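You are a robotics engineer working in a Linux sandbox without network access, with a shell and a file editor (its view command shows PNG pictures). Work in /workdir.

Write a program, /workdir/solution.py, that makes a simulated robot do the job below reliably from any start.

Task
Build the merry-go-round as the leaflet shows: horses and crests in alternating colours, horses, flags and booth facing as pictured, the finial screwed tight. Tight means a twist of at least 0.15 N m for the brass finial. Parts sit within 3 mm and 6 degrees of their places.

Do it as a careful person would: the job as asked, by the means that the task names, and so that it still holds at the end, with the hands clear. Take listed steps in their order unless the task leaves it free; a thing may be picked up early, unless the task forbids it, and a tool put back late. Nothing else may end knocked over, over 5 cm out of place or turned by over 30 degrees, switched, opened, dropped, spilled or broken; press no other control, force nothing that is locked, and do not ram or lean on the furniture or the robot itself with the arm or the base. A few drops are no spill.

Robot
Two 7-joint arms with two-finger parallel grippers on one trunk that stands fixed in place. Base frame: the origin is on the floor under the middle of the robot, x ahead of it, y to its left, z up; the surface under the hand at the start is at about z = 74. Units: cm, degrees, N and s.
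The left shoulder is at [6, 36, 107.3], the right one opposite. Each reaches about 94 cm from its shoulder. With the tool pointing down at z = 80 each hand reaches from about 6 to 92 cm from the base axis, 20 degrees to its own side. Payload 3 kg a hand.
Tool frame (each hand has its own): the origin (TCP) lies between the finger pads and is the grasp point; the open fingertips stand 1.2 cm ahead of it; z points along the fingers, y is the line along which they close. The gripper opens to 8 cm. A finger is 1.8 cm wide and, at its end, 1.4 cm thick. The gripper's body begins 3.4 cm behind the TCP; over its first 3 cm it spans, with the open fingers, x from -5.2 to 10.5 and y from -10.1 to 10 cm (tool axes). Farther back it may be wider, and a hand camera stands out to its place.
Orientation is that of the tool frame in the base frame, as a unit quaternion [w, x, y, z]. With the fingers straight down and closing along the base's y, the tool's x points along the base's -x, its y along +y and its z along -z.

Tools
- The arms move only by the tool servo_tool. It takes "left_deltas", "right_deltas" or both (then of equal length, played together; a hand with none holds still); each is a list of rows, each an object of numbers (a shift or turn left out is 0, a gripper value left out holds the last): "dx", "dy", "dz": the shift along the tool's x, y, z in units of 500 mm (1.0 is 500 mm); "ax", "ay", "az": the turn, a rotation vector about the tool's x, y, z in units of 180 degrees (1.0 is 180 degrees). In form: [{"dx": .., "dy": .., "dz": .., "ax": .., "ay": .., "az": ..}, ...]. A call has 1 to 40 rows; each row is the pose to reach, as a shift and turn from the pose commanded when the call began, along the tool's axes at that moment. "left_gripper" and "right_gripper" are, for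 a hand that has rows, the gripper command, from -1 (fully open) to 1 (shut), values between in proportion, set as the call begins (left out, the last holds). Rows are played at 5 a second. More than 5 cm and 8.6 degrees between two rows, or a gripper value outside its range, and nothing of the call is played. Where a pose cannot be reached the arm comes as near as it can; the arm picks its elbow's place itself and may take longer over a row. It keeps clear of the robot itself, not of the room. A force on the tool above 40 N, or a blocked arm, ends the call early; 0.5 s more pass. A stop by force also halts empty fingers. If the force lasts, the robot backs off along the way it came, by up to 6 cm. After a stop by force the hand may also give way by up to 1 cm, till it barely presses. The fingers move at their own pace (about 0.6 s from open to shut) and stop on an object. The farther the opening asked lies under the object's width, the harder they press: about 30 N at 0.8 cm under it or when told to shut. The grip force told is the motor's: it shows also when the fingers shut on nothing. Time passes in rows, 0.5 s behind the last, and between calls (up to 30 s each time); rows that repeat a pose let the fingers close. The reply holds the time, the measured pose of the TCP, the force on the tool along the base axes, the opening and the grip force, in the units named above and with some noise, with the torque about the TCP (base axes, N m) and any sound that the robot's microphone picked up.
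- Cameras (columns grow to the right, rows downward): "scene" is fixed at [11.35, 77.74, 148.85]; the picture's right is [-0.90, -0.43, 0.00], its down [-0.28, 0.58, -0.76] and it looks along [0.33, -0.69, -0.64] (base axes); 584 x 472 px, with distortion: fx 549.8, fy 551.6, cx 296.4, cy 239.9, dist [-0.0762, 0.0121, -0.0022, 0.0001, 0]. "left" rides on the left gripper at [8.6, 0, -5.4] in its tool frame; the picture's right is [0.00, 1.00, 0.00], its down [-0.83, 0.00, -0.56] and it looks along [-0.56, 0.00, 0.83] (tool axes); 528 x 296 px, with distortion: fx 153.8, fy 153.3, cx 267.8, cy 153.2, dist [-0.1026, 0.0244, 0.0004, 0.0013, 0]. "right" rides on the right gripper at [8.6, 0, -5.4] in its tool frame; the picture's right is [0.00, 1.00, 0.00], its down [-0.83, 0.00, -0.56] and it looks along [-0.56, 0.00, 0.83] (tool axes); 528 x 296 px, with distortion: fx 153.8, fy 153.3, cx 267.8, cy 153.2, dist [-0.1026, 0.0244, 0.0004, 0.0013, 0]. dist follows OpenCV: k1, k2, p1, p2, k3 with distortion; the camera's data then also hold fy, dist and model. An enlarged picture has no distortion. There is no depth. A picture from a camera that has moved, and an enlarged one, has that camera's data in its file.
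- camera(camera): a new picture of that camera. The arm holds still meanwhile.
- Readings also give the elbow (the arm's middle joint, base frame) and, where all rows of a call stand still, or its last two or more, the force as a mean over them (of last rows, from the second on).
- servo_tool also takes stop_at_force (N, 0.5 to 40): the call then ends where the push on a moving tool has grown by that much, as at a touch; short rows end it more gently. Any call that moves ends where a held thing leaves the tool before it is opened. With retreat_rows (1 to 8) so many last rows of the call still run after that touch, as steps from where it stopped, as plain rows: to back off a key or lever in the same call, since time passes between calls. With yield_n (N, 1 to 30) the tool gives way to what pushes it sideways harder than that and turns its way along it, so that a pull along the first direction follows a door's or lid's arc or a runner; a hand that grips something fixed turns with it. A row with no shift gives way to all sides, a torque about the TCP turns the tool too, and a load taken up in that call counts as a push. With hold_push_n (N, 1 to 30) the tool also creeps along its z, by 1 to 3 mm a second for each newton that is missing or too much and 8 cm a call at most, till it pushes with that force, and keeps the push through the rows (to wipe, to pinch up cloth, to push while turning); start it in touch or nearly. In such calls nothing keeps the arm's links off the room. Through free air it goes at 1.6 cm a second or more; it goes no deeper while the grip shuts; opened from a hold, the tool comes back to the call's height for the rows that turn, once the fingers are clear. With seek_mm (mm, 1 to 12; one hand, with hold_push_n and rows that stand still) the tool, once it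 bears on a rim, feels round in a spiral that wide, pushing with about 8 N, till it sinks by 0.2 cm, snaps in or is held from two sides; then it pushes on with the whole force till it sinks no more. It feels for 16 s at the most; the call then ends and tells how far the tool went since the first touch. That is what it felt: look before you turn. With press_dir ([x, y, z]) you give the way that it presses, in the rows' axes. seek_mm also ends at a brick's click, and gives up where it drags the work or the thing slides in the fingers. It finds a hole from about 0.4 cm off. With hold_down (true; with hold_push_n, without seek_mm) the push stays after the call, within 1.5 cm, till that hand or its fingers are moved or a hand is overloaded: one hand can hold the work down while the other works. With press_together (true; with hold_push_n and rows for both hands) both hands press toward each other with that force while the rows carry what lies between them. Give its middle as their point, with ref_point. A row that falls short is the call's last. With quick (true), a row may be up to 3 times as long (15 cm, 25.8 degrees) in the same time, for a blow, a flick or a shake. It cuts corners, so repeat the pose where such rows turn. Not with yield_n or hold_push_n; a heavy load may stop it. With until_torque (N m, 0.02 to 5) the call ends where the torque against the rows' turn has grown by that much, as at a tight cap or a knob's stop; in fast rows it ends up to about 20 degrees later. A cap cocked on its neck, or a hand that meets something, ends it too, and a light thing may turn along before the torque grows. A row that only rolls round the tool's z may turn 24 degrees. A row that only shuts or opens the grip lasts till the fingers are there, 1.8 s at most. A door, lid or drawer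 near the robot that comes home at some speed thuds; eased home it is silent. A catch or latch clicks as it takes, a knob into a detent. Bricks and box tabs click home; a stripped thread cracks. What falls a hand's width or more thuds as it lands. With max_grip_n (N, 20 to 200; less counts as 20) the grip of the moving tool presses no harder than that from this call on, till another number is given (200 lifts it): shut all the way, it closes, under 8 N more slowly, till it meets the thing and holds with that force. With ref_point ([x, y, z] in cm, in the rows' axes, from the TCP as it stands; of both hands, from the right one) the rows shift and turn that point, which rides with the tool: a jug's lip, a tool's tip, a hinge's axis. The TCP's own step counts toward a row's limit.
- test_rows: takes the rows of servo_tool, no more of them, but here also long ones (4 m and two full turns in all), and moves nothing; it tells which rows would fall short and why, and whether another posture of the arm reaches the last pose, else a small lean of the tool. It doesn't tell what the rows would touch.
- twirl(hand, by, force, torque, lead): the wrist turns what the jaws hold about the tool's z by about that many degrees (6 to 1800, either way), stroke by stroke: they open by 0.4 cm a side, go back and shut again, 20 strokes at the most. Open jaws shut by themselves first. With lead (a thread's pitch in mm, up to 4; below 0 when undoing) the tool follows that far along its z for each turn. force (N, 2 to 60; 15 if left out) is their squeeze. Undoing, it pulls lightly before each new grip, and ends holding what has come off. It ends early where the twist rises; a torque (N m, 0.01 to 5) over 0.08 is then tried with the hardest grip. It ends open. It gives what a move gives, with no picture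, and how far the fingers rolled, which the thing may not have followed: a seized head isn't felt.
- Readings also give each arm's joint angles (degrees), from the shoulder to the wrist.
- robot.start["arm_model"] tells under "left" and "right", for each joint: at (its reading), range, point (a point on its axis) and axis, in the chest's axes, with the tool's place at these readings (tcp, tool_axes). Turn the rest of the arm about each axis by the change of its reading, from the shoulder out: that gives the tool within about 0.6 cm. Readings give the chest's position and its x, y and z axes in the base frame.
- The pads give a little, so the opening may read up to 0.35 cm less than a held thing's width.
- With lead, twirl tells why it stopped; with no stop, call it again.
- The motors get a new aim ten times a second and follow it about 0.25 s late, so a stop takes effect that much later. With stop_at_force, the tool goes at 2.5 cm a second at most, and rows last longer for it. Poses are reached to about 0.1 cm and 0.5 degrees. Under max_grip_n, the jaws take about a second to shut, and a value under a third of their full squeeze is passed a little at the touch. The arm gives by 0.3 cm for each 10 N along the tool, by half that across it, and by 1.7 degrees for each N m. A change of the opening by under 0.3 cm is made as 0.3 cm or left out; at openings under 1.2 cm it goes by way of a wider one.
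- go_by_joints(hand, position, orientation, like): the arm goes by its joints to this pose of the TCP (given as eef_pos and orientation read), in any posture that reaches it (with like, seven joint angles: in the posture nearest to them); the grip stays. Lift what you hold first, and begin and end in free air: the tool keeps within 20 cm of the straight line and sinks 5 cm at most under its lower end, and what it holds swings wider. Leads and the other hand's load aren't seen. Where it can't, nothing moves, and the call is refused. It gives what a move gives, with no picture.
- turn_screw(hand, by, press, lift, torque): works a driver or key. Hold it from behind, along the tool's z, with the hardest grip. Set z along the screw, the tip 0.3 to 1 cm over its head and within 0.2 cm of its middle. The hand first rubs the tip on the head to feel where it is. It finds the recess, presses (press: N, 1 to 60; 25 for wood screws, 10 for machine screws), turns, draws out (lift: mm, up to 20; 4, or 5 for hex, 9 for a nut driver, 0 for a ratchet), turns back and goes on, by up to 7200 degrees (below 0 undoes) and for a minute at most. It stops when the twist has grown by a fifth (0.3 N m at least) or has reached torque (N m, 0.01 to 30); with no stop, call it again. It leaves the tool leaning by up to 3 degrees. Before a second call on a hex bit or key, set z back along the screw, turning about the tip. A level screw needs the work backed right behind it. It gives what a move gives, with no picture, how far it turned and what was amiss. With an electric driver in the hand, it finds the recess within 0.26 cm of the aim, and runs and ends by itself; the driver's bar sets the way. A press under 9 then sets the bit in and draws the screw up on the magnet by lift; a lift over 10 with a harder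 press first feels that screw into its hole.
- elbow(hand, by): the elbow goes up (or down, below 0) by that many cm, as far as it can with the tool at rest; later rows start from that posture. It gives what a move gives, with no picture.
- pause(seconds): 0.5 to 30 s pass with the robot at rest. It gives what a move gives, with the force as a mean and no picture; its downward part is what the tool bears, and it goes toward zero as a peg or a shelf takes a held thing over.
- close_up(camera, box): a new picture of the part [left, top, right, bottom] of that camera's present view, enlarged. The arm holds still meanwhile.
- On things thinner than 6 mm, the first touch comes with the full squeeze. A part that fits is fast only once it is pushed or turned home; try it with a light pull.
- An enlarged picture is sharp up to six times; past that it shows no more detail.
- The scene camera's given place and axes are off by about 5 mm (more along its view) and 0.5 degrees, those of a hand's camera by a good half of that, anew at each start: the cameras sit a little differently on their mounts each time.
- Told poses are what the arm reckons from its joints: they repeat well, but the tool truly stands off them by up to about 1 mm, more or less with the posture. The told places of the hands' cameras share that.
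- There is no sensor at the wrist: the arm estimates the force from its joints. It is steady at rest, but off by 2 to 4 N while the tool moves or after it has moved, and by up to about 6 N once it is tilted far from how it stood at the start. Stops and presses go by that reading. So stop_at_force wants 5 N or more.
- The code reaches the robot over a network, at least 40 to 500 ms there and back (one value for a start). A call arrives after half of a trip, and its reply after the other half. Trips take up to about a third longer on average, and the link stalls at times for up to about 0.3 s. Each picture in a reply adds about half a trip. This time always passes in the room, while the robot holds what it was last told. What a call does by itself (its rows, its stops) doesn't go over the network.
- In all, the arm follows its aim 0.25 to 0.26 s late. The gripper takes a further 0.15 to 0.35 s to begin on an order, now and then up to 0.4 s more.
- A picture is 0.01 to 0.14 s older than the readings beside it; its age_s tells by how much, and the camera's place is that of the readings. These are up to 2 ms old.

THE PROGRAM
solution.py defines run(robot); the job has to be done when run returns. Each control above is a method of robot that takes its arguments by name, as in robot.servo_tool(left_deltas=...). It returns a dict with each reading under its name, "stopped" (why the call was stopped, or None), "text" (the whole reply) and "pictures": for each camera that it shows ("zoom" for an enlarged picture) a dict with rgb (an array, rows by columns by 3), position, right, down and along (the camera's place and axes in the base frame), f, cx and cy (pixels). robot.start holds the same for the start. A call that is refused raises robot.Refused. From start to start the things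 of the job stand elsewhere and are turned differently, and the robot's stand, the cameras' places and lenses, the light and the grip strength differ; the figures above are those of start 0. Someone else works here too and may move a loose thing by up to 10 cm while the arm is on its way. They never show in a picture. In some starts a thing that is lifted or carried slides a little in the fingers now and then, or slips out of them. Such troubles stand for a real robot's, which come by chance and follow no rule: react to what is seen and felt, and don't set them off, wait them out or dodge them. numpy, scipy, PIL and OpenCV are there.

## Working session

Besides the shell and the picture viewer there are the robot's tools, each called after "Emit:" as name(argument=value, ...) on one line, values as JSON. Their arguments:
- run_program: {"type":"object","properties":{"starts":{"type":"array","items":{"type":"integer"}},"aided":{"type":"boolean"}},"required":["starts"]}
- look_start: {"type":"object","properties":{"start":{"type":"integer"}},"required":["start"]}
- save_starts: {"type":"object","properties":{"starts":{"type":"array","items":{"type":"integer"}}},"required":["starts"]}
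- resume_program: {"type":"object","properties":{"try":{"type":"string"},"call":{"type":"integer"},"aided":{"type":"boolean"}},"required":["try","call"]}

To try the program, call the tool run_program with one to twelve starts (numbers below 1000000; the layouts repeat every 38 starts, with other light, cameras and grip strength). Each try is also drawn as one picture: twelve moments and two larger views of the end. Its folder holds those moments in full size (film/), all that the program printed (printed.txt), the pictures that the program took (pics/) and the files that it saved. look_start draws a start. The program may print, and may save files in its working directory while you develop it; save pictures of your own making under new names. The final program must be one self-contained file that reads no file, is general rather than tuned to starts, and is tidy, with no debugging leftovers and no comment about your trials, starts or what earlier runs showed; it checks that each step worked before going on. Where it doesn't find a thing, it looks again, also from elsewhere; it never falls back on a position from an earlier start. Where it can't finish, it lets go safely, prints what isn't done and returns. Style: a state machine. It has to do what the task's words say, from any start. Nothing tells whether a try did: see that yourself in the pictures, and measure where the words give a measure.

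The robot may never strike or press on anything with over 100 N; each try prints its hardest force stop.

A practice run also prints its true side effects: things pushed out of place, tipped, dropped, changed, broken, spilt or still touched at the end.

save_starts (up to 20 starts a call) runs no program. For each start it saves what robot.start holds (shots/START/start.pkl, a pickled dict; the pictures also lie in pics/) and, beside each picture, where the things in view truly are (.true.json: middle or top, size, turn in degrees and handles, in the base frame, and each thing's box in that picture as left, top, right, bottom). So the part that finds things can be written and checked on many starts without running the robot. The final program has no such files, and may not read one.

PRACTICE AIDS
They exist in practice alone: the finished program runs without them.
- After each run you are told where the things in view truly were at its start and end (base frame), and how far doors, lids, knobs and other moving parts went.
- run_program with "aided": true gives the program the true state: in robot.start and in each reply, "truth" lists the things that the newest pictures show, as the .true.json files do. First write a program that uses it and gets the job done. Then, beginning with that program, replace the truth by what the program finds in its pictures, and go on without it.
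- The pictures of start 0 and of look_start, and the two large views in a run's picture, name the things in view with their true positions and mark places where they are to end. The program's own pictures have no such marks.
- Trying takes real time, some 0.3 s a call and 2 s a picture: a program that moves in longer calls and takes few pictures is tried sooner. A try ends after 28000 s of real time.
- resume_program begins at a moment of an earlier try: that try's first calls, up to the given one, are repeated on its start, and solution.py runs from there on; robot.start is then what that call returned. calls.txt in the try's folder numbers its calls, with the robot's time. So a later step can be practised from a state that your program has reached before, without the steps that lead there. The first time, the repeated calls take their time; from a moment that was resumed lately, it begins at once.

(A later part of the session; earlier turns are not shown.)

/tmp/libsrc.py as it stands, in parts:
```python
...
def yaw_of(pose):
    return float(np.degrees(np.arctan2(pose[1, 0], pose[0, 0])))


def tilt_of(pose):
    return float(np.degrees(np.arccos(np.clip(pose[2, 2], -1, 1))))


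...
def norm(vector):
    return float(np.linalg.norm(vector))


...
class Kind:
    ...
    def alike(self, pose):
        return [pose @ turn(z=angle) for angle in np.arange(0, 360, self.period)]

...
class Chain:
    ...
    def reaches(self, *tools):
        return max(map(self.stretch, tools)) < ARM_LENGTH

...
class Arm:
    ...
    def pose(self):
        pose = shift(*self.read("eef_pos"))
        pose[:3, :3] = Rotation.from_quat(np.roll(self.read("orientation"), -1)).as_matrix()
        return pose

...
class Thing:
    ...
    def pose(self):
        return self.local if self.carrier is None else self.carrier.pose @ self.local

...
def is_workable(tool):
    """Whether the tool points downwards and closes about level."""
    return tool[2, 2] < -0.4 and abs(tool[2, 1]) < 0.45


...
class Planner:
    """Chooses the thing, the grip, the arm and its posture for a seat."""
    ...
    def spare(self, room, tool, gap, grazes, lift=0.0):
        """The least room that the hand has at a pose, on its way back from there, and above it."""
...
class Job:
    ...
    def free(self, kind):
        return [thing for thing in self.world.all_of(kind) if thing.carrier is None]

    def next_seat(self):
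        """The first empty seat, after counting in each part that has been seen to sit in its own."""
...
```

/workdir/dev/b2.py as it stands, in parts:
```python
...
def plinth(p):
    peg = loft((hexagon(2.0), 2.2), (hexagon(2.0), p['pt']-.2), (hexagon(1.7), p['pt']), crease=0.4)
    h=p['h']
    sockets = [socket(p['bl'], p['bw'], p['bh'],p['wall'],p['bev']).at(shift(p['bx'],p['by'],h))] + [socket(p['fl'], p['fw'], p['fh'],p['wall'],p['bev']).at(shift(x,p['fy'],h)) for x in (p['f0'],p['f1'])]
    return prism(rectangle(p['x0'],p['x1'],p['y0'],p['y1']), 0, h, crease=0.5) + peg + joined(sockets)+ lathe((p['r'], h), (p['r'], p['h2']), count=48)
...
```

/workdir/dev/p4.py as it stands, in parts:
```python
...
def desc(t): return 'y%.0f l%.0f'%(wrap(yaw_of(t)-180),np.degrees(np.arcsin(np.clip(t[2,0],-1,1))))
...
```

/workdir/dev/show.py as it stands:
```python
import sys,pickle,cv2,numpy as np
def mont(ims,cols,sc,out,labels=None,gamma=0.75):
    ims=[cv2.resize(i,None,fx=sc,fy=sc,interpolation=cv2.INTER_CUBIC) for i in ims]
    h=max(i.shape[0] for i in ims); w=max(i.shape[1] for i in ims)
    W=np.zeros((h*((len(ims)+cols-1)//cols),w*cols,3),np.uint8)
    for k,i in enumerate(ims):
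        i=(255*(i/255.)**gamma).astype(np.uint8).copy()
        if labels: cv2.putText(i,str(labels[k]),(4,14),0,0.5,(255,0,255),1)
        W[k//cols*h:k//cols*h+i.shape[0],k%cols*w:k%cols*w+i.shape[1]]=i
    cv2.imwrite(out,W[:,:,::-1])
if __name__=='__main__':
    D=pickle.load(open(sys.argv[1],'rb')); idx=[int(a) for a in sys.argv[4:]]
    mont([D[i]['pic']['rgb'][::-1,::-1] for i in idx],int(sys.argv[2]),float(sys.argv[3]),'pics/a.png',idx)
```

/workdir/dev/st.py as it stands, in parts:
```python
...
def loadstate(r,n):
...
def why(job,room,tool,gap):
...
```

```bash
cd /workdir; cat dev/tail.py; cat dev/an.sh; cat dev/st.py; cat dev/sl.py; cat dev/p4.py
```

```text
# ======================= development harness
import pickle, time, os, io, traceback
np.set_printoptions(precision=2,suppress=True,linewidth=200)
LOGF=open('log.txt','w',buffering=1)
def log(*a): print(*a,file=LOGF)
KINDS={k.name:k for k in [MAT,LEAFLET,HORSE_HOLDER,CREST_HOLDER,FLAG_HOLDER,PLINTH,PLATFORM,DECK,CANOPY,COLUMN,*HORSES,*CRESTS,FINIAL,BOOTH,FLAG]}
LAST=['']
class Proxy:
    def __init__(s,robot): s.r=robot; s.n=0; s.start=robot.start; s.Refused=robot.Refused; s.truth=robot.start.get('truth')
    def __getattr__(s,name):
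        f=getattr(s.r,name)
        def g(**k):
            s.n+=1
            try: r=f(**k)
            except s.Refused as e:
                log('  #%d %s REFUSED %s'%(s.n,name,e)); raise
            if r.get('truth'): s.truth=r['truth']
            LAST[0]=r.get('text','')
            if name not in('camera','close_up','test_rows'):
                h=k.get('hand') or ('left' if 'left_deltas' in k else 'right')
                log('  #%d %s %s rows %d t %.0f pos'%(s.n,name,h[0],len(k.get(h+'_deltas',[])),r.get('clock',0)),np.array(r[h+'_eef_pos']),'F',np.array(r[h+'_force']).round(1),'gap',r[h+'_finger_gap'],'gf',r[h+'_grip_force'],'J',np.array(r[h+'_joint angles']).round().astype(int),('STOP '+str(r['stopped'])) if r['stopped'] else '',' '.join(l for l in r['text'].split('\n') if not l.startswith(('left_','right_','clock','chest')))[:300] if (name!='servo_tool' or r['stopped'] or 'sound' in r['text']) else '')
            return r
        return g
class Pk(pickle.Pickler):
    def persistent_id(s,o):
        if isinstance(o,Kind): return ('k',o.name)
        if isinstance(o,Proxy): return ('r',0)
        if isinstance(o,State): return ('s',o.name)
        if isinstance(o,type) and globals().get(o.__name__) is o: return ('c',o.__name__)
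def unpickle(path,robot):
    class U(pickle.Unpickler):
        def persistent_load(s,p): return {'k':lambda:KINDS[p[1]],'r':lambda:robot,'s':lambda:State[p[1]],'c':lambda:globals()[p[1]]}[p[0]]()
    return U(open(path,'rb')).load()
NV=[0]; JOB=[None]
_view_of=Arm.view_of
def view_of(self,picture):
    v=_view_of(self,picture); v.n=self.robot.n if self.robot.n else -1-(self.name=='right')
    pic={k:picture[k] for k in ('f','fy','cx','cy','dist') if k in picture}
    with open('views.pkl','ab') as f: pickle.dump(dict(n=v.n,hand=self.name,pic=pic,png=cv2.imencode('.png',v.rgb)[1],tool=v.tool,gap=v.gap,mount=v.mount,cast=v.cast,joints=self.joints,truth=self.robot.truth),f)
    return v
Arm.view_of=view_of
TN={'plinth':'plinth','platform':'platform','horse':'horse','column':'column','deck':'deck','crest':'crest','finial':'finial','booth':'booth','flag':'flag','canopy':'canopy'}
def versus(thing):
    T=[t for t in (JOB[0].robot.truth or []) if thing.kind.name.split()[-1] in t['name']]
    if not T: return ''
    t=min(T,key=lambda t:norm(thing.middle-t['centre']))
    return 'TRUE err %s yaw %.1f tilt %s'%(thing.middle-t['centre'],wrap(yaw_of(thing.pose)-t['yaw'],thing.kind.period),t.get('tilt'))
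_locate=World.locate
def locate(self,thing,views,spread,poses=None,**o):
    before=thing.pose; t=time.process_time(); f=_locate(self,thing,views,spread,poses,**o)
    fr=o.get('frame'); fr=shift(*thing.middle) if fr is None else fr
    log('    fit %-11s v%s s%.2f e %.2f p %.2f n %4.0f%s'%(thing.kind.name,[v.n for v in views],spread[0],f.edges,f.paint,f.support,'' if f.is_fair else ' BAD'),'d',untwist(inv(fr)@f.pose@inv(before)@fr) if f.pose is not None else None,versus(thing),'%.1fs'%(time.process_time()-t))
    with open('fits.pkl','ab') as g: pickle.dump(dict(views=[v.n for v in views],kind=thing.kind.name,before=before,pose=f.pose,world=[(x.kind.name,x.pose,x.rides_on(thing)) for x in self.things]),g)
    return f
World.locate=locate
_gather=World.gather
def gather(self,kinds,count,views,centre,reach,askew=False):
    t=time.process_time(); got=_gather(self,kinds,count,views,centre,reach,askew)
    log('  gather',kinds[0].name,'%d/%d'%(len(got),count),'%.0fs'%(time.process_time()-t))
    for g in got: log('      ',g.kind.name,g.middle,'yaw %.0f tilt %.0f'%(yaw_of(g.pose),tilt_of(g.pose)),versus(g))
    return got
World.gather=gather
_find_route=find_route
_cf=Arm.can_follow
def can_follow(self,poses):
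    r=_cf(self,poses)
    if not r: log("  CANT follow",len(poses),LAST[0][:260].replace("\n"," "))
    return r
Arm.can_follow=can_follow
def find_route(world,arm,goal,gap):
    r=_find_route(world,arm,goal,gap)
    if r is None: log('  NO ROUTE',arm.name,goal[:3,3],'yaw %.0f tilt %.0f'%(wrap(yaw_of(goal)-180),180-tilt_of(goal)))
    return r
_rib=rib_shift
def rib_shift(*a):
    r=_rib(*a); log('  ribs %.1f height %.2f'%(r,JOB[0].height())); return r
_fm=find_mount
def find_mount(*a):
    m,f=_fm(*a); log('  mount',untwist(inv(MOUNT)@m),'e %.2f p %.2f'%(f.edges,f.paint)); return m,f
def run(robot):
    px=Proxy(robot); cfg=eval(open('/workdir/dev/cfg.txt').read())
    if cfg.get('resume'):
        job,state,px.n=unpickle(cfg['resume'],px)
        for arm in job.arms.values(): arm.readings.update(robot.start)
        for k,v in vars(Job(Proxy(type('R',(),dict(start={**job.arms['left'].readings,'pictures':{n:a.lens for n,a in job.arms.items()}},Refused=None))))).items(): job.__dict__.setdefault(k,v)
    else: job,state=Job(px),State.FIND_PLINTH
    JOB[0]=job; os.makedirs('st',exist_ok=True); t0=time.time()
    try:
        if cfg.get('hook'): exec(open(cfg['hook']).read(),globals()); state=hook(job,state)
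        while state is not State.DONE:
            for arm in job.arms.values():
                for k in ('pictures','truth','text'): arm.readings.pop(k,None)
                arm.lens={**arm.lens,'rgb':np.broadcast_to(np.uint8(0),arm.lens['rgb'].shape)}
            if state in (State.PLAN,State.ALIGN,State.SCREW,State.SEARCH,State.INSPECT,State.CARRY,State.PUT_BACK,State.SURVEY,State.RECOVER):
                with open('st/%04d_%s.pkl'%(px.n,state.name),'wb') as f: vs=job.move and job.move.views; job.move and setattr(job.move,'views',[]); Pk(f).dump((job,state,px.n)); job.move and setattr(job.move,'views',vs)
            if state.name==cfg.get('until') or sum(s.thing is not None for s in job.seats)>=cfg.get('seats',99) or time.time()-t0>cfg.get('limit',2400): break
            m=job.move; t=time.process_time()
            log('%s call %d real %.0f'%(state.name,px.n,time.time()-t0),*(() if state is not State.APPROACH else (m.thing.kind.name,m.arm.name,'seat' if m.seat in job.seats else 'REST','at',m.thing.middle,'yaws %.0f %.0f leans %.0f %.0f cost %.2f %s'%(wrap(yaw_of(m.pick)-180),wrap(yaw_of(m.place)-180),180-tilt_of(m.pick),180-tilt_of(m.place),m.cost,m.posture))))
            STATE[0]=state.name
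            if state is State.PLAN and cfg.get('skip'):
                q=job.next_seat()
                if q and q.attempts>=cfg['skip'] and (q.kind.holder or q.kind is BOOTH): log('  SKIP',q.kind.name); print('SKIP',q.kind.name); job.seats.remove(q); job.missing=[]
            try: state=getattr(job,state.name.lower())()
            except Dropped: state=State.RECOVER
    except Exception:
        log(traceback.format_exc()); print('CRASH',traceback.format_exc()[-300:])
    job.report(); print('seated',sum(s.thing is not None for s in job.seats),'attempts',''.join('%x'%s.attempts for s in job.seats),'calls',px.n,'real %.0f cpu %.0f'%(time.time()-t0,time.process_time()))
# ---- deliberate drops
CFG=eval(open('/workdir/dev/cfg.txt').read()); STATE=['']; DROPS=[None]
_fly=Job.fly
def fly(self,arm,goal,gap=None):
    if DROPS[0] is None:
        import re; m=re.search(r'start(\d+)',os.getcwd()); log('  cwd',os.getcwd()) if not m else 0
        DROPS[0]=dict(CFG.get('drops',{}).get(int(m[1]) if m else -1,{}))
    k=self.seats.index(self.move.seat) if self.move and self.move.seat in self.seats else None
    if arm.load and k in DROPS[0] and STATE[0]=='CARRY':
        route=find_route(self.world,arm,goal,arm.gap)
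        if route:
            share=DROPS[0].pop(k); arm.play(route[:max(1,int(share*len(route)))]); log('  DROP',arm.load.kind.name,arm.load.middle,'over',arm.load.skin[:,2].min()-self.world.table)
            arm.play([arm.aim],gap=arm.gap+1.0); arm.play([arm.aim]*2,gap=0.0)
    return _fly(self,arm,goal,gap)
Job.fly=fly
#!/bin/bash
# anomalies only: an.sh RUN [width] [lines]
python /workdir/dev/sl.py $1 | grep -v ':$' | sed -E 's/( <cant>){2,}/ <cant>+/g; s/ <INS #[0-9]+ STOP[^>]*>//g; s/(white|brown|blue|teal|upper) //g' | grep -v ':$' | grep -v 'horse.*no route' | cut -c1-${2:-230} | head -${3:-40}
import sys; sys.path.insert(0,'/workdir/dev')
import lib; from vf import *
def loadstate(r,n):
    path=glob.glob(rdir(r)+'/st/%04d_*.pkl'%n)[0]
    class U(pickle.Unpickler):
        def persistent_load(s,p): return {'k':lambda:KINDS[p[1]],'r':lambda:None,'s':lambda:State[p[1]],'c':lambda:getattr(lib,p[1])}[p[0]]()
    job=U(open(path,'rb')).load()[0]
    for a in job.arms.values():
        a.__dict__.setdefault("load",None)
        tool,points,_=a.chain.forward(a.chain.at); a.chain.shoulder,a.chain.wrist=points[1],carry(inv(tool),points[4])
    return job
def why(job,room,tool,gap):
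    out=[]
    for t in job.world.things+['clutter']:
        w=World(job.world.table); w.things=job.world.all_of(MAT)
        if t=='clutter': w.clutter=job.world.clutter
        else: w.things=w.things+[t]
        try: c=Room(w).of_hand(tool,gap)
        except Exception: continue
        if c<0.6: out.append((t if t=='clutter' else t.kind.name,round(c,2)))
    return out
def show(m,t):
    if m is None: return 'NONE %.0fs'%(time.time()-t)
    return '%s %s%s y%.0f>%.0f l%.0f>%.0f c%.1f %.0fs'%(m.thing.kind.name,m.arm.name[0],'' if m.posture is None else '@%d'%m.posture[0],wrap(yaw_of(m.pick)-180),wrap(yaw_of(m.place)-180),180-tilt_of(m.pick),180-tilt_of(m.place),m.cost,time.time()-t)
def dryrun(job,quiet=False):
    W=job.world; out=[]
    def goto(m):
        a=m.arm
        if m.posture is not None: a.aim=rest_pose(a); j=m.posture
        else: j=a.joints
        p=Path([a.aim],[j]).on_to(a.chain,raised(m.pick,10),m.pick,raised(m.pick,10),raised(m.place,10),m.place,drawn_back(m.place,6))
        for o in job.arms.values():
            o.aim=rest_pose(o); o.readings[o.name+'_joint angles']=rest_postures(o)[0]
        if p: a.aim=p.poses[-1]; a.readings[a.name+'_joint angles']=p.postures[-1]
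    pl=job.plinth.thing
    P=Planner(W,job.arms.values(),[])
    if job.seats[0].thing is None and not P.is_handy(pl):
        t=time.time(); m=P.choose([pl],P.handy_places(pl)); 
        if not quiet or m is None or m.cost>4: out.append(show(m,t))
        if m: goto(m); o=pl.middle; pl.pose=m.seat.pose; out.append('by %s s%.0f'%((pl.middle-o)[:2].round().astype(int),P.stretch(pl.pose)))
    for seat in job.seats:
        for k in range(4):
            if seat.thing is not None: break
            t=time.time(); P=Planner(W,job.arms.values(),[])
            th=[x for x in W.all_of(seat.kind) if x.carrier is None]
            m=P.move_to(seat,th)
            if not quiet or m is None or m.seat is not seat or m.cost>4.5 or time.time()-t>8: out.append(('' if m is None or m.seat is seat else 'REST%d '%tilt_of(m.seat.pose))+(seat.kind.name+' ' if m is None else '')+show(m,t))
            if m is not None: goto(m)
            if m is None or m.seat is seat or k==3:
                x=m.thing if m else th[0] if th else W.add(seat.kind,seat.pose); x.pose=seat.pose; x.pass_to(seat.base.thing); seat.thing=x
            else: m.thing.pose=m.seat.pose if tilt_of(m.seat.pose)>45 else standing(*m.seat.pose[:2,3],W.level(m.seat.pose[:3,3]),yaw_of(m.seat.pose))
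    return out
"""short log: python dev/sl.py RUNGLOB [v]"""
import sys,re,glob
for d in sorted(glob.glob('/workdir/runs/'+sys.argv[1]+'*')):
    print('==',d.split('/')[-1]); out=''; state=''
    for l in open(d+'/log.txt'):
        l=l.rstrip(); w=l.split()
        if not w: continue
        if re.match(r'[A-Z_]+ call',l):
            state=w[0]
            if state=='APPROACH':
                if out: print(out)
                m=re.match(r'APPROACH call (\d+) real (\d+) (.*) (left|right) (seat|REST) at \[(.*)\] yaws (\S+) (\S+) leans (\S+) (\S+)',l)
                out='#%s %s %s%s y%s>%s'%(m[1],m[3],m[4][0],' REST' if m[5]=='REST' else '',m[7],m[8])+(' l%s>%s'%(m[9],m[10]) if max(float(m[9]),float(m[10]))>3 else '')+':'
            elif state not in('PLAN','GRASP','CARRY','ALIGN','INSERT','RELEASE','CHECK','SURVEY','CALIBRATE','LIFT','REGRIP','SCREW'): out+=' '+state
            continue
        if w[0]=='fit':
            m=re.search(r'fit (.*?) +v\[(.*?)\] s(\S+) e (\S+) p (\S+) n +(\d+)( BAD)? d (\[.*?\]|None)',l)
            dd=[float(x) for x in m[8].strip('[]').split()] if m[8]!='None' else [0]*6
            big=max(map(abs,dd[:3]))>0.2 or max(map(abs,dd[3:]))>2.5
            t=re.search(r'TRUE err \[(.*?)\] yaw (\S+)',l); off=t and (max(abs(float(x)) for x in t[1].split())>0.2 or abs(float(t[2]))>2)
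            if m[1]!='leaflet' and (float(m[4])<(0.5 if m[1] in ('plinth','canopy','finial','flag') or state=='INSPECT' else 0.62) or m[7] or (big and not (m[1]=='finial' and max(map(abs,dd[:5]))<3)) or off): out+=' [%s %s v%s e%s p%s%s%s%s]'%(state[:3],m[1].split()[-1],m[2].split(',')[-1].strip(),m[4],m[5],m[7] or '',' d'+re.sub(' +',' ',m[8]) if big else '',' TRUE '+re.sub(' +',' ',t[1])+' y'+t[2] if off else '')
        elif w[0]=='gather':
            a,b=w[-2].split('/')
            if a!=b or state=='SEARCH': out+=' {%s %s}'%(w[-3],w[-2])
        elif w[0][0]=='#':
            if 'STOP' in l: out+=' <%s %s STOP %s>'%(state[:3],w[0],l.split('STOP')[1][:int(sys.argv[2]) if len(sys.argv)>2 else 14].strip())
            elif 'REFUSED' in l: out+=' <'+l.strip()[:200]+'>'
            elif re.search('sound|thud|heard',l): out+=' <%s sound>'%w[0]
        elif w[0]=='ribs': out+=' r%s/%s'%(w[1],w[3])
        elif w[0]=='mount': out+=' m'+w[-3]
        elif w[0]=='CANT': out+=' <cant>'
        elif w[0]=='NO': out+=' <%s no route>'%state[:3]
        elif 'tilt' in l and l.startswith('       '):
            m=re.search(r'tilt (\d+)',l)
            if int(m[1])>3 or state=='SEARCH': out+=' (%s)'%re.sub(' +',' ',l.split('TRUE')[0].strip())
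        else: out+='\n'+l[:200]
    print(out)
from st import *
import os
def upto(r,kindname,skip=0):
    d=rdir(r); f=sorted(glob.glob(d+'/st/*_PLAN.pkl'))[0]; job=loadstate(r,int(os.path.basename(f)[:4])); W=job.world
    for s,l in zip(job.seats[-2:],FLAG_SEATS): s.local=l
    pl=job.plinth.thing
    if abs(wrap(yaw_of(pl.pose)+90))>15: pl.pose=standing(*pl.middle[:2],W.table,-90)@shift(*-PLINTH.shape.middle*(1,1,0))
    for a in job.arms.values(): a.aim=rest_pose(a); a.readings[a.name+'_joint angles']=rest_postures(a)[0]
    for seat in job.seats:
        if kindname in seat.kind.name:
            if skip==0: return job,seat
            skip-=1
        th=sorted([x for x in W.all_of(seat.kind) if x.carrier is None],key=lambda t:t.middle[0])
        x=th[0] if th else W.add(seat.kind,seat.pose); x.pose=seat.pose; x.pass_to(seat.base.thing); seat.thing=x
def desc(t): return 'y%.0f l%.0f'%(wrap(yaw_of(t)-180),np.degrees(np.arcsin(np.clip(t[2,0],-1,1))))
if __name__=='__main__':
    job,seat=upto('026_start46','booth'); P=Planner(job.world,job.arms.values(),[]); th=job.free(seat.kind)[0]
    print(th.pose[:3,2],[(t.kind.name,(t.middle-th.middle).round(1)) for t in job.world.things if norm(t.middle-th.middle)<10])
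    for g in BOOTH.grips:
        p=th.pose@g.pose
        if is_workable(p): print(desc(p),g.width,'%.2f'%P.spare(P.room_without(),p,g.width+2),why(job,None,p,g.width+2)[-1:],end=' | ')
    a=job.arms['right']; T,pts,ax=a.chain.forward(a.joints); print('\n',pts,carry(inv(T),pts[4:]))
    for j4 in (6,20,30,50,150,160,165,170,174):
        j=a.joints.copy(); j[3]=j4; T,pts,ax=a.chain.forward(j); print(j4,'%.1f'%norm(pts[5]-pts[1]),end='; ')
    for sk in (0,1,2):
        job,seat=upto('026_start54','teal',sk); P=Planner(job.world,job.arms.values(),[])
        print('\n',sk,[(desc(m.pick),desc(m.place),m.thing.middle[0].round(),round(t,1),[round(P.strain(m,a.chain,Path([rest_pose(a)],[p])),1) for a in job.arms.values() for p in P.postures(a)[:1]]) for m,t in P.options(job.free(seat.kind),[(seat,0)])])
```

```bash
cd /workdir; for s in 31 36; do dev/an.sh 030_start$s 330 30; done
```

```text
== 030_start31
 FIND_PLINTH m0.88 m0.86 (booth [ 42.53 -29.89 75.05] yaw 156 tilt 88)
#58 platform l y-3>-7: [ALI platform v76 e0.31 p0.66 BAD] [ALI platform v76 e0.84 p0.97 d[0. 0. 0.94 0.12 0.02 0.05]]
#185 horse l y10>-66: <CAR #196 STOP stopped in ro> RECOVER SEARCH [SEA horse v213 e0.41 p0.38 BAD d[-0.47 1.14 -0.12 -0.28 0.32 11.83]] {horse 1/1} (horse [59.47 10.28 74.52] yaw -139 tilt 88) [SEA horse v219 e0.28 p0.92 BAD d[-0.14 -0. 0.29 0.31 0.19 -1.95]] {horse 1/1} (horse [58.94 10.28 75.76] yaw -152 tilt 66)
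#225 horse l REST y124>34 l27>27: [CHE horse v248 e0.39 p0.95 BAD d[-0.68 -0.65 0.07 0.17 0.14 3.82]] [CHE horse v251 e0.23 p0.77 BAD d[-0.5 -0.72 -0.08 1.12 1.85 11.24]] SEARCH [SEA horse v267 e0.38 p0.35 BAD d[-0.94 0.03 -0.14 -0.06 0.18 -2.56]] {horse 1/1} (horse [61.94 35.66 74.93] yaw 123 tilt 90) {horse 0/0}
#273 horse l y-147>-66 l45>45: <GRA #280 STOP stopped in ro> <GRA #281 STOP stopped in ro> INSPECT
#306 column r y3>-7: [ALI column v320 e0.55 p0.90] [ALI column v320 e0.83 p0.94 d[-0.1 -0.04 0.52 -0.49 0.09 0.42]]
#431 crest r y91>-35: SEARCH {crest 0/0} {crest 0/0} SEARCH {crest 0/0} {crest 0/0} SEARCH {crest 0/0} {crest 0/0}
  SKIP crest
#527 finial r y89>-5: [REG plinth v554 e0.88 p0.89 d[ 0.01 0.01 0.01 0.06 -0.02 -3.64]] r0.0/0.17 r0.0/0.10 r0.0/0.04 <SCR #630 STOP stopped in ro> r4.0/-0.02 <SCR #641 STOP stopped in ro> r4.0/0.03 SEARCH <SEA no route> <cant> {booth 0/0} {booth 0/0} SEARCH <SEA no route> <cant> {booth 0/0} {booth 0/0} SEARCH <SEA no route> <ca
  SKIP booth
#726 flag r y1>-7 l40>40: <APP no route> INSPECT <INS no route> <INS no route> <INS no route> <INS no route> <INS no route> <INS no route> [INS plinth v e0.00 p0.00 BAD] [INS plinth v e0.00 p0.00 BAD] [INS column v e0.00 p0.00 BAD] [INS deck v e0.00 p0.00 BAD] [INS canopy v e0.00 p0.00 BAD] [INS column v e0.00 p0.00 BAD] [INS de
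== 030_start36
 FIND_PLINTH m0.84 m0.90 (booth [ 56.16 -24.7 75.04] yaw -116 tilt 87)
#96 platform l y-16>0: <CAR no route>
#202 horse l y6>-119: [APP horse v206 e0.79 p0.74 d[ 0.03 0.01 0.11 -0.71 0.09 -6.71]]
#225 horse l y-0>-60: INSPECT
#253 column r y-10>0: [APP column v258 e0.88 p0.94 d[-0.01 -0.01 0.09 -0.08 0.04 -4.51]] <CAR #266 STOP stopped in ro> RECOVER SEARCH [SEA column v283 e0.10 p0.02 BAD d[ 0.17 -1.21 0.03 0.38 0.24 0.32]] {column 1/1} (column [ 66.6 -25.71 80.21] yaw 22 tilt 0) {column 0/0}
#336 crest r y90>90: [CHE crest v355 e0.96 p0.99 d[-0.05 -0.05 0.11 -7.27 0.18 -0.28]]
#420 crest r REST y0>-0 l25>25: <APP no route> <APP no route> <APP no route> <APP no route> [CHE holder v444 e0.59 p0.00]
#444 crest l y90>-89: [CHE crest v467 e0.54 p0.68 d[ 0. -0.21 0.08 -0.27 -3.56 178.68]]
#467 crest r REST y90>90: [CHE holder v489 e0.56 p0.00]
#552 canopy l y28>1: <CAR #565 STOP stopped in ro> RECOVER SEARCH [SEA canopy v582 e0.82 p0.86 d[-0.22 0.46 0.63 -0.01 0. -4.8 ]] {canopy 0/0} {canopy 0/0}
#582 canopy l y23>1: <CAR no route>
#607 finial r REST y98>0 l25>25: [APP finial v616 e0.23 p0.87 BAD] SEARCH {finial 0/0} {finial 0/0}
#632 finial r REST y98>0 l25>25: [APP finial v638 e0.24 p0.87 BAD] SEARCH {finial 0/0} {finial 0/0}
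#654 finial r REST y98>0 l25>25: [APP finial v660 e0.27 p0.84 BAD] SEARCH {finial 1/1} (finial [57.88 -8.49 75.25] yaw -82 tilt 88) [SEA finial v682 e0.32 p0.81 BAD d[ 0.13 0.13 -0.15 -0.08 0.43 -5.49]] {finial 1/1} (finial [58.03 -8.7 75.49] yaw -48 tilt 57) [SEA finial v688 e0.31 p0.77 BAD d[ 0.02 0.07 -0. -0.61 0.52 -4.41]] {
```

```bash
cd /workdir; ls runs/030_start31 | head -20; ls runs/030_start31/film | head -20; ls runs/030_start31/st | tr '\n' ' '; cat dev/mv.py; cat dev/lib.py | head -30; cat dev/vf.py | head -60
```

```text
calls.txt
film
film.png
fits.pkl
log.txt
pics
printed.txt
solution.py
st
views.pkl
00_0s.png
01_36s.png
02_98s.png
03_146s.png
04_212s.png
05_294s.png
06_414s.png
07_578s.png
08_798s.png
09_935s.png
10_1099s.png
11_1227s.png
0024_SURVEY.pkl 0058_PLAN.pkl 0067_CARRY.pkl 0075_ALIGN.pkl 0083_PLAN.pkl 0092_CARRY.pkl 0094_ALIGN.pkl 0102_PLAN.pkl 0111_CARRY.pkl 0113_ALIGN.pkl 0121_PLAN.pkl 0133_CARRY.pkl 0136_ALIGN.pkl 0144_PLAN.pkl 0154_CARRY.pkl 0157_ALIGN.pkl 0165_PLAN.pkl 0175_CARRY.pkl 0177_ALIGN.pkl 0185_PLAN.pkl 0194_CARRY.pkl 0196_RECOVER.pkl 0197_SEARCH.pkl 0225_PLAN.pkl 0238_CARRY.pkl 0240_ALIGN.pkl 0251_SEARCH.pkl 0273_PLAN.pkl 0287_CARRY.pkl 0289_ALIGN.pkl 0297_INSPECT.pkl 0297_PLAN.pkl 0306_PLAN.pkl 0317_CARRY.pkl 0319_ALIGN.pkl 0327_PLAN.pkl 0339_CARRY.pkl 0347_ALIGN.pkl 0355_PLAN.pkl 0364_CARRY.pkl 0366_ALIGN.pkl 0374_PLAN.pkl 0383_CARRY.pkl 0385_ALIGN.pkl 0393_PLAN.pkl 0402_CARRY.pkl 0404_ALIGN.pkl 0412_PLAN.pkl 0421_CARRY.pkl 0423_ALIGN.pkl 0431_PLAN.pkl 0440_CARRY.pkl 0442_ALIGN.pkl 0450_PLAN.pkl 0450_SEARCH.pkl 0466_PLAN.pkl 0466_SEARCH.pkl 0482_PLAN.pkl 0482_SEARCH.pkl 0498_PLAN.pkl 0511_CARRY.pkl 0519_ALIGN.pkl 0527_PLAN.pkl 0538_CARRY.pkl 0540_ALIGN.pkl 0548_SCREW.pkl 0556_SCREW.pkl 0564_SCREW.pkl 0572_SCREW.pkl 0580_SCREW.pkl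 0588_SCREW.pkl 0596_SCREW.pkl 0607_SCREW.pkl 0618_SCREW.pkl 0629_SCREW.pkl 0640_SCREW.pkl 0649_PLAN.pkl 0649_SEARCH.pkl 0666_PLAN.pkl 0666_SEARCH.pkl 0683_PLAN.pkl 0683_SEARCH.pkl 0700_PLAN.pkl 0714_CARRY.pkl 0716_ALIGN.pkl 0726_PLAN.pkl 0740_CARRY.pkl 0742_ALIGN.pkl 0750_INSPECT.pkl 0750_PLAN.pkl """python mv.py RUN:n[r] ... -> pics/a.png ; crops to the last fitted thing with 'c'"""
from vf import *
ims=[]; cache={}
for a in sys.argv[1:]:
    r,n=a.split(':'); r=r if '_' in r else glob.glob('/workdir/runs/*_start'+r)[-1].split('/')[-1]
    if r not in cache: cache={r:(getviews(r),list(many(rdir(r)+'/fits.pkl')))}
    V,F=cache[r]; k=int(n.rstrip('rb')); k=min(V,key=lambda q:abs(q-k)); v=asview(V[k]); fs=[f for f in F if k in f['views']]; items=[]
    if fs and not n.endswith('r'): items=[(KINDS[q].shape,p) for q,p,_ in fs[-1]['world'] if q not in('mat','leaflet')]
    cover=np.concatenate([carry(p,s.triangles) for s,p in items]+[carry(v.tool,hand_triangles(v.gap))])
    ims.append(overlay(v,items,1.2 if len(sys.argv)>5 else 1.6,cover)[::-1,::-1])
mont(ims,3 if len(ims)>4 else min(len(ims),2),1,'/workdir/pics/a.png',sys.argv[1:])
import glob,pickle,sys,json,time
src=''.join(open(f).read() for f in sorted(glob.glob('/workdir/src/*.py')))
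open('/tmp/libsrc.py','w').write(src)
exec(compile(src,'/tmp/libsrc.py','exec'))
np.set_printoptions(precision=2,suppress=True,linewidth=200)
sys.path.insert(0,'/workdir/dev')
from show import mont
NOM=shift(8.6,0,-5.4)@turn(y=-34.2)@turn(z=90)
def campose(c):
    T=np.eye(4); M=np.c_[c['right'],c['down'],c['along']]; u,_,v=np.linalg.svd(M); T[:3,:3]=u@v; T[:3,3]=c['position']; return T
def M7():
    p=pickle.load(open('/workdir/data/plinth_final.pkl','rb'))
    return {h:NOM@twist(np.array([p[f'm{h}{i}'] for i in range(6)])) for h in ('left','right')}
def mkview(d,mount=None):
    if 'tool' in d: tool=d['tool'].copy()
    else:
        tool=campose(d['pic'])@inv(NOM); tool[:3,3]=d['p']
    return View(d['pic'],tool,MOUNT if mount is None else mount,d['gap'])
def overlay(view,items,sc=2,cover=None,colour=(0,255,255)):
    im=cv2.resize(view.rgb,None,fx=sc,fy=sc,interpolation=cv2.INTER_CUBIC)
    for shape,pose in items:
        s=Sight(shape,pose,view,np.zeros((0,3,3)) if cover is None else cover,4.0/sc)
        for u in s.pixels:
            x,y=np.round((u+0.5)*sc-0.5).astype(int); im[y:y+1,x:x+1]=colour
    return im
class FakeRobot:
    def __init__(s,n): s.start=pickle.load(open(f'/workdir/shots/{n}/start.pkl','rb'))
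def truth(n):
    out=[]
    for c in ('scene','left','right'):
"""view fits: python dev/vf.py RUN n1 n2 ... ; suffix r = raw, b = before pose"""
import sys; sys.path.insert(0,'/workdir/dev')
from lib import *
KINDS={k.name:k for k in [MAT,LEAFLET,HORSE_HOLDER,CREST_HOLDER,FLAG_HOLDER,PLINTH,PLATFORM,DECK,CANOPY,COLUMN,*HORSES,*CRESTS,FINIAL,BOOTH,FLAG]}
def many(path):
    with open(path,'rb') as f:
        while True:
            try: yield pickle.load(f)
            except EOFError: return
def rdir(r): return glob.glob('/workdir/runs/'+r+'*')[0] if not glob.glob('/workdir/runs/'+r) else '/workdir/runs/'+r
def getviews(r):
    out={}
    for d in many(rdir(r)+'/views.pkl'):
        out[d['n']]=d
    return out
def asview(d):
    v=View({**d['pic'],'rgb':cv2.imdecode(d['png'],1)},d['tool'],d['mount'],d['gap'],d['cast']); v.n=d['n']; return v
if __name__=='__main__':
    V=getviews(sys.argv[1]); F=list(many(rdir(sys.argv[1])+'/fits.pkl')); ims=[]
    for a in sys.argv[2:]:
        n=int(a.rstrip('rb')); v=asview(V[n]); fs=[f for f in F if n in f['views']]; items=[]
        if fs and not a.endswith('r'):
            items=[(KINDS[k].shape,p) for k,p,_ in fs[-1]['world'] if k not in('mat','leaflet')]
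        cover=np.concatenate([carry(p,s.triangles) for s,p in items]+[carry(v.tool,hand_triangles(v.gap))])
        ims.append(overlay(v,items,1.5,cover)[::-1,::-1])
    mont(ims,2 if len(ims)>1 else 1,1,'/workdir/pics/a.png',sys.argv[2:])
```

View /workdir/runs/030_start31/film.png

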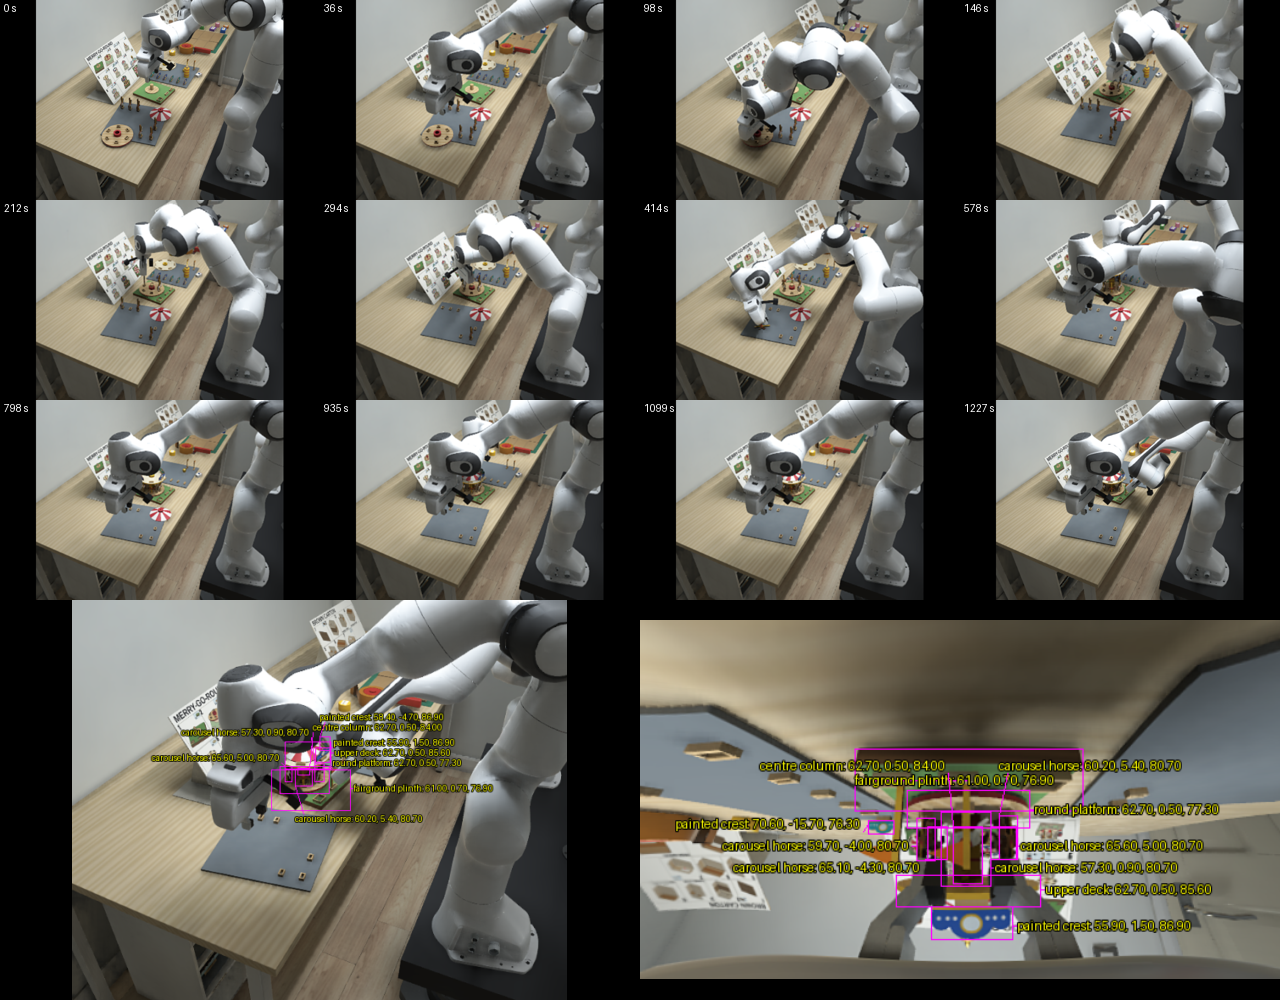

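```bash
cd /workdir/dev; cat > r1.py <<'E'
from st import *
from p4 import desc
import collections
def explain(job,seat,things=None):
    P=Planner(job.world,job.arms.values(),[])
    for th in things or job.free(seat.kind):
        print(th.kind.name,th.middle,'yaw %.0f tilt %.0f'%(yaw_of(th.pose),tilt_of(th.pose)),'near',[(t.kind.name,(t.middle-th.middle).round().astype(int).tolist()) for t in job.world.things if t is not th and t.kind.grips and norm(t.middle-th.middle)<14])
        C=collections.Counter()
        for st in th.kind.alike(th.pose):
          for g in th.kind.grips:
            p=st@g.pose
            if not is_workable(p): continue
            r=[a.name[0] for a in job.arms.values() if a.chain.reaches(p)]
            s=P.spare(P.room_without(),p,min(g.width+2,8),g.grazes)
            print('  ',desc(p),'L' if g.loose else '',g.width,''.join(r),'%.2f'%s,why(job,None,p,min(g.width+2,8))[-2:] if s<0.15 else '')
if __name__=='__main__':
    job=loadstate(sys.argv[1],int(sys.argv[2])); seat=job.next_seat(); print(seat.kind.name,seat.pose[:3,3],yaw_of(seat.pose),'plinth',job.plinth.thing.middle)
    explain(job,seat)
E
python r1.py 030_start31 450 | head -40
```

```text
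teal crest [59.78  6.59 85.25] -154.7803245614283 plinth [60.94  0.57 76.82]
teal crest [ 70.56 -15.69  76.16] yaw 91 tilt 0 near [('white horse', [-5, 11, 4])]
   y91 l0  0.4 r -0.14 [('leaflet', np.float64(-0.14))]
   y-89 l-0  0.4 r -0.14 [('leaflet', np.float64(-0.14)), ('upper deck', np.float64(0.29))]
   y-179 l0 L 6.4 r -0.23 [('upper deck', np.float64(-0.23)), ('blue crest', np.float64(0.55))]
   y1 l-0 L 6.4 r -0.23 [('upper deck', np.float64(-0.23)), ('blue crest', np.float64(0.55))]
   y-179 l65 L 6.4 lr -1.17 [('brown horse', np.float64(-1.17)), ('clutter', np.float64(-1.17))]
   y-179 l60 L 6.4 lr -0.54 [('brown horse', np.float64(-0.54)), ('clutter', np.float64(-0.54))]
   y-179 l55 L 6.4 lr -0.35 [('brown horse', np.float64(0.1)), ('clutter', np.float64(0.1))]
   y-179 l50 L 6.4 lr -0.83 [('upper deck', np.float64(-0.83)), ('blue crest', np.float64(0.23))]
   y-179 l45 L 6.4 lr -1.13 [('upper deck', np.float64(-1.13)), ('blue crest', np.float64(-0.52))]
   y-179 l40 L 6.4 lr -1.43 [('upper deck', np.float64(-1.43)), ('blue crest', np.float64(-0.75))]
   y-179 l35 L 6.4 lr -1.54 [('upper deck', np.float64(-1.54)), ('blue crest', np.float64(-0.69))]
   y-179 l30 L 6.4 lr -1.54 [('upper deck', np.float64(-1.54)), ('blue crest', np.float64(-0.69))]
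   y-179 l-25 L 6.4 r -1.24 [('leaflet', np.float64(-1.24))]
   y-179 l-30 L 6.4 r -1.26 [('leaflet', np.float64(-1.26))]
   y-179 l-35 L 6.4  -1.26 [('leaflet', np.float64(-1.26))]
   y-179 l-40 L 6.4  -2.32 [('brown horse', np.float64(0.53)), ('clutter', np.float64(0.53))]
   y-180 l-45 L 6.4  -3.85 [('brown horse', np.float64(-0.37)), ('clutter', np.float64(-0.37))]
   y-180 l-50 L 6.4  -5.08 [('brown horse', np.float64(-1.24)), ('clutter', np.float64(-1.24))]
   y-180 l-55 L 6.4  -5.05 [('brown horse', np.float64(-2.1)), ('clutter', np.float64(-2.1))]
   y-180 l-60 L 6.4  -4.74 [('brown horse', np.float64(-3.2)), ('clutter', np.float64(-3.2))]
   y-180 l-65 L 6.4  -4.34 [('brown horse', np.float64(-4.34)), ('clutter', np.float64(-4.34))]
   y0 l65 L 6.4  -3.82 [('brown horse', np.float64(-0.41)), ('clutter', np.float64(-0.41))]
   y0 l60 L 6.4  -4.74 [('brown horse', np.float64(0.22)), ('clutter', np.float64(0.22))]
   y0 l55 L 6.4  -5.05 [('leaflet', np.float64(-5.05))]
   y0 l50 L 6.4  -5.08 [('leaflet', np.float64(-5.08))]
   y0 l45 L 6.4  -3.85 [('leaflet', np.float64(-3.85))]
   y1 l40 L 6.4  -2.32 [('leaflet', np.float64(-2.32))]
   y1 l35 L 6.4  -0.34 [('leaflet', np.float64(-0.34))]
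   y1 l30 L 6.4 r 0.80 
   y1 l-25 L 6.4 lr -1.54 [('upper deck', np.float64(-1.54)), ('blue crest', np.float64(-0.69))]
   y1 l-30 L 6.4 lr -1.54 [('blue crest', np.float64(-0.69)), ('teal crest', np.float64(-0.3))]
   y1 l-35 L 6.4 lr -1.54 [('teal crest', np.float64(-0.38)), ('crest holder', np.float64(0.57))]
   y1 l-40 L 6.4 lr -1.43 [('brown horse', np.float64(-0.25)), ('clutter', np.float64(-0.25))]
   y1 l-45 L 6.4 lr -1.15 [('brown horse', np.float64(-1.15)), ('clutter', np.float64(-1.15))]
   y1 l-50 L 6.4 lr -2.02 [('brown horse', np.float64(-2.02)), ('clutter', np.float64(-2.02))]
   y1 l-55 L 6.4 lr -2.87 [('brown horse', np.float64(-2.87)), ('clutter', np.float64(-2.87))]
   y1 l-60 L 6.4 lr -4.01 [('brown horse', np.float64(-4.01)), ('clutter', np.float64(-4.01))]
   y1 l-65 L 6.4 lr -5.14 [('brown horse', np.float64(-5.14)), ('clutter', np.float64(-5.14))]Exception ignored on flushing sys.stdout:
BrokenPipeError: [Errno 32] Broken pipe
```

```bash
cd /workdir/dev; python r1.py 030_start31 649 | awk 'NR<3 || ($0 !~ / -[0-9]\.[0-9][0-9] \[/)' | cut -c1-200 | head -30; awk '/APPROACH call 700/,0' ../runs/030_start31/log.txt | cut -c1-200 | grep -v '^    fit' | head -60
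```

```text
booth [54.32  8.12 75.46] -99.26052919609774 plinth [61.01  0.75 76.81]
booth [ 42.53 -29.89  75.05] yaw 156 tilt 88 near [('flag', [11, -7, 3]), ('flag', [6, -7, 3])]
APPROACH call 700 real 1190 flag right seat at [ 48.21 -36.55  78.25] yaws 1 -9 leans 40 40 cost 2.64 None
  #702 servo_tool r rows 26 t 1148 pos [ 44.05 -35.56  82.5 ] F [0.2 0.7 1.4] gap 2.5 gf 0.0 J [-73 -63 109 163 149  45 -87]  
  #705 servo_tool r rows 16 t 1151 pos [ 46.98 -37.44  87.53] F [0.7 0.9 1.5] gap 2.5 gf 0.0 J [-87 -59  92 148  74  64 -86]  
  #708 servo_tool r rows 15 t 1156 pos [ 44.11 -35.53  82.62] F [-1.2  1.1  0.2] gap 2.5 gf 0.0 J [-74 -62 109 163 149  44 -88]  
GRASP call 708 real 1198
  #709 servo_tool r rows 16 t 1159 pos [ 47.93 -35.44  78.  ] F [-0.5  0.5  2.3] gap 2.5 gf 0.0 J [-84 -69 117 154 154  47 -89]  
  #711 servo_tool r rows 3 t 1161 pos [ 47.93 -35.44  78.  ] F [-0.5  0.5  2.4] gap 0.41 gf 43.6 J [-84 -69 117 154 154  47 -89]  
LIFT call 711 real 1201
  #712 servo_tool r rows 7 t 1163 pos [ 47.93 -35.45  79.14] F [ 0.2 -0.5  1.5] gap 0.41 gf 43.8 J [-83 -68 115 155 152  46 -88]  
  #713 servo_tool r rows 5 t 1165 pos [ 47.9  -35.45  80.95] F [0.5 1.4 1.8] gap 0.41 gf 43.9 J [-81 -66 112 156 148  46 -87]  
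CARRY call 714 real 1204
  #716 servo_tool r rows 13 t 1168 pos [51.71 -3.17 82.28] F [1.6 1.  1.1] gap 0.43 gf 43.7 J [-98 -48 149 110 129 -21 -61]  
ALIGN call 716 real 1207
  #718 servo_tool r rows 6 t 1171 pos [52.2  -3.59 80.5 ] F [-0.3  0.9  2.8] gap 0.41 gf 44.0 J [-95 -51 146 111 128 -15 -59]  
  #720 servo_tool r rows 2 t 1173 pos [52.31 -3.54 80.27] F [0.4 0.9 3.4] gap 0.41 gf 44.0 J [-95 -51 146 111 128 -15 -58]  
INSERT call 720 real 1218
  #721 servo_tool r rows 12 t 1175 pos [52.27 -3.55 79.92] F [0.  0.9 3.6] gap 0.41 gf 44.2 J [-95 -52 146 110 128 -15 -58] STOP stopped in row 6 (right hand): the force on the tool changed by as much
  #722 servo_tool r rows 10 t 1176 pos [52.26 -3.55 79.92] F [-0.3  1.2  3. ] gap 0.41 gf 44.2 J [-95 -52 146 111 128 -15 -58] STOP stopped in row 5 (right hand): the force on the tool changed by as m
  #723 servo_tool r rows 3 t 1182 pos [51.94 -3.55 79.02] F [-0.1  1.1  3.5] gap 0.41 gf 44.1 J [-95 -53 146 111 127 -14 -57] STOP stopped in row 3 (right hand): it sank and bears again, or is held fr
RELEASE call 723 real 1229
  #724 servo_tool r rows 3 t 1183 pos [51.94 -3.55 79.02] F [0.1 1.4 2.1] gap 2.21 gf 0.0 J [-95 -53 146 111 127 -14 -57]  
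  #725 servo_tool r rows 10 t 1186 pos [48.11 -3.07 83.59] F [1.2 0.3 1.7] gap 2.21 gf 0.0 J [-90 -44 146 117 127 -19 -57]  
CHECK call 725 real 1231
PLAN call 726 real 1234
APPROACH call 726 real 1239 flag right seat at [ 53.19 -36.45  78.22] yaws 1 -7 leans 40 40 cost 3.15 [-100.72  -58.33   71.53  137.75   55.62   78.04  -60.03]
  NO ROUTE right [ 48. -50. 102.] yaw 0 tilt 0
  #728 servo_tool r rows 13 t 1192 pos [ 49.02 -35.47  82.62] F [-0.6  1.5  1.2] gap 2.52 gf 0.1 J [-81 -65 109 155 145  45 -86]  
  #731 servo_tool r rows 15 t 1196 pos [ 51.88 -37.29  87.66] F [ 1.2  0.4 -0.2] gap 2.52 gf 0.1 J [-95 -61  95 139  73  66 -85]  
  #734 servo_tool r rows 15 t 1200 pos [ 49.09 -35.4   82.64] F [0.1 0.1 2.2] gap 2.52 gf 0.0 J [-81 -64 109 155 144  44 -86]  
GRASP call 734 real 1247
  #735 servo_tool r rows 16 t 1203 pos [ 52.94 -35.36  78.08] F [-0.1  1.9  2.1] gap 2.52 gf 0.0 J [-90 -71 116 146 149  45 -86]  
  #737 servo_tool r rows 3 t 1205 pos [ 52.94 -35.35  78.08] F [0.  1.9 2. ] gap 0.43 gf 44.2 J [-90 -71 116 146 149  45 -86]  
LIFT call 737 real 1251
  #738 servo_tool r rows 7 t 1207 pos [ 52.95 -35.41  79.25] F [-0.5  2.4  1.6] gap 0.43 gf 44.3 J [-90 -70 114 146 147  45 -86]  
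  #739 servo_tool r rows 5 t 1209 pos [ 52.93 -35.38  81.08] F [-0.1  1.2  2.2] gap 0.43 gf 44.0 J [-88 -68 112 148 144  45 -85]  
CARRY call 740 real 1254
  #742 servo_tool r rows 20 t 1214 pos [52.57  1.6  82.44] F [0.  0.9 2. ] gap 0.43 gf 44.5 J [-103  -50  154   98  137  -26  -73]  
ALIGN call 742 real 1258
  #744 servo_tool r rows 6 t 1217 pos [52.7   1.57 80.71] F [0.  0.7 2.1] gap 0.41 gf 44.7 J [-104  -52  154   96  138  -25  -73]  
  #746 servo_tool r rows 2 t 1219 pos [52.76  1.55 80.35] F [1.3 0.5 2. ] gap 0.41 gf 43.4 J [-104  -53  154   96  137  -25  -72]  
INSERT call 746 real 1269
  #747 servo_tool r rows 12 t 1222 pos [52.63  1.55 79.14] F [-3.7  0.6  4.5] gap 0.41 gf 43.7 J [-103  -55  154   96  137  -24  -71]  
RELEASE call 747 real 1273
  #748 servo_tool r rows 3 t 1224 pos [52.62  1.55 79.14] F [-0.2 -0.1  1.3] gap 2.21 gf 0.2 J [-103  -55  154   96  137  -24  -71]  
  #749 servo_tool r rows 10 t 1227 pos [48.99  2.03 83.6 ] F [1.5 0.7 1.6] gap 2.21 gf 0.0 J [-98 -47 153 103 137 -27 -70]  
CHECK call 749 real 1276
PLAN call 750 real 1280
INSPECT call 750 real 1280
  NO ROUTE right [ 56.88 -10.78  95.01] yaw 70 tilt 25
  NO ROUTE right [48.85  0.7  95.01] yaw 0 tilt 25
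  NO ROUTE right [56.88 12.18 95.01] yaw -70 tilt 25
  NO ROUTE right [ 57.13 -10.1  100.63] yaw 70 tilt 10
  NO ROUTE right [ 49.57   0.7  100.63] yaw 0 tilt 10
  NO ROUTE right [ 57.13  11.5  100.63] yaw -70 tilt 10
PLAN call 750 real 1290
FINISH call 750 real 1290
  NO ROUTE right [ 48. -50. 102.] yaw 0 tilt 0
```

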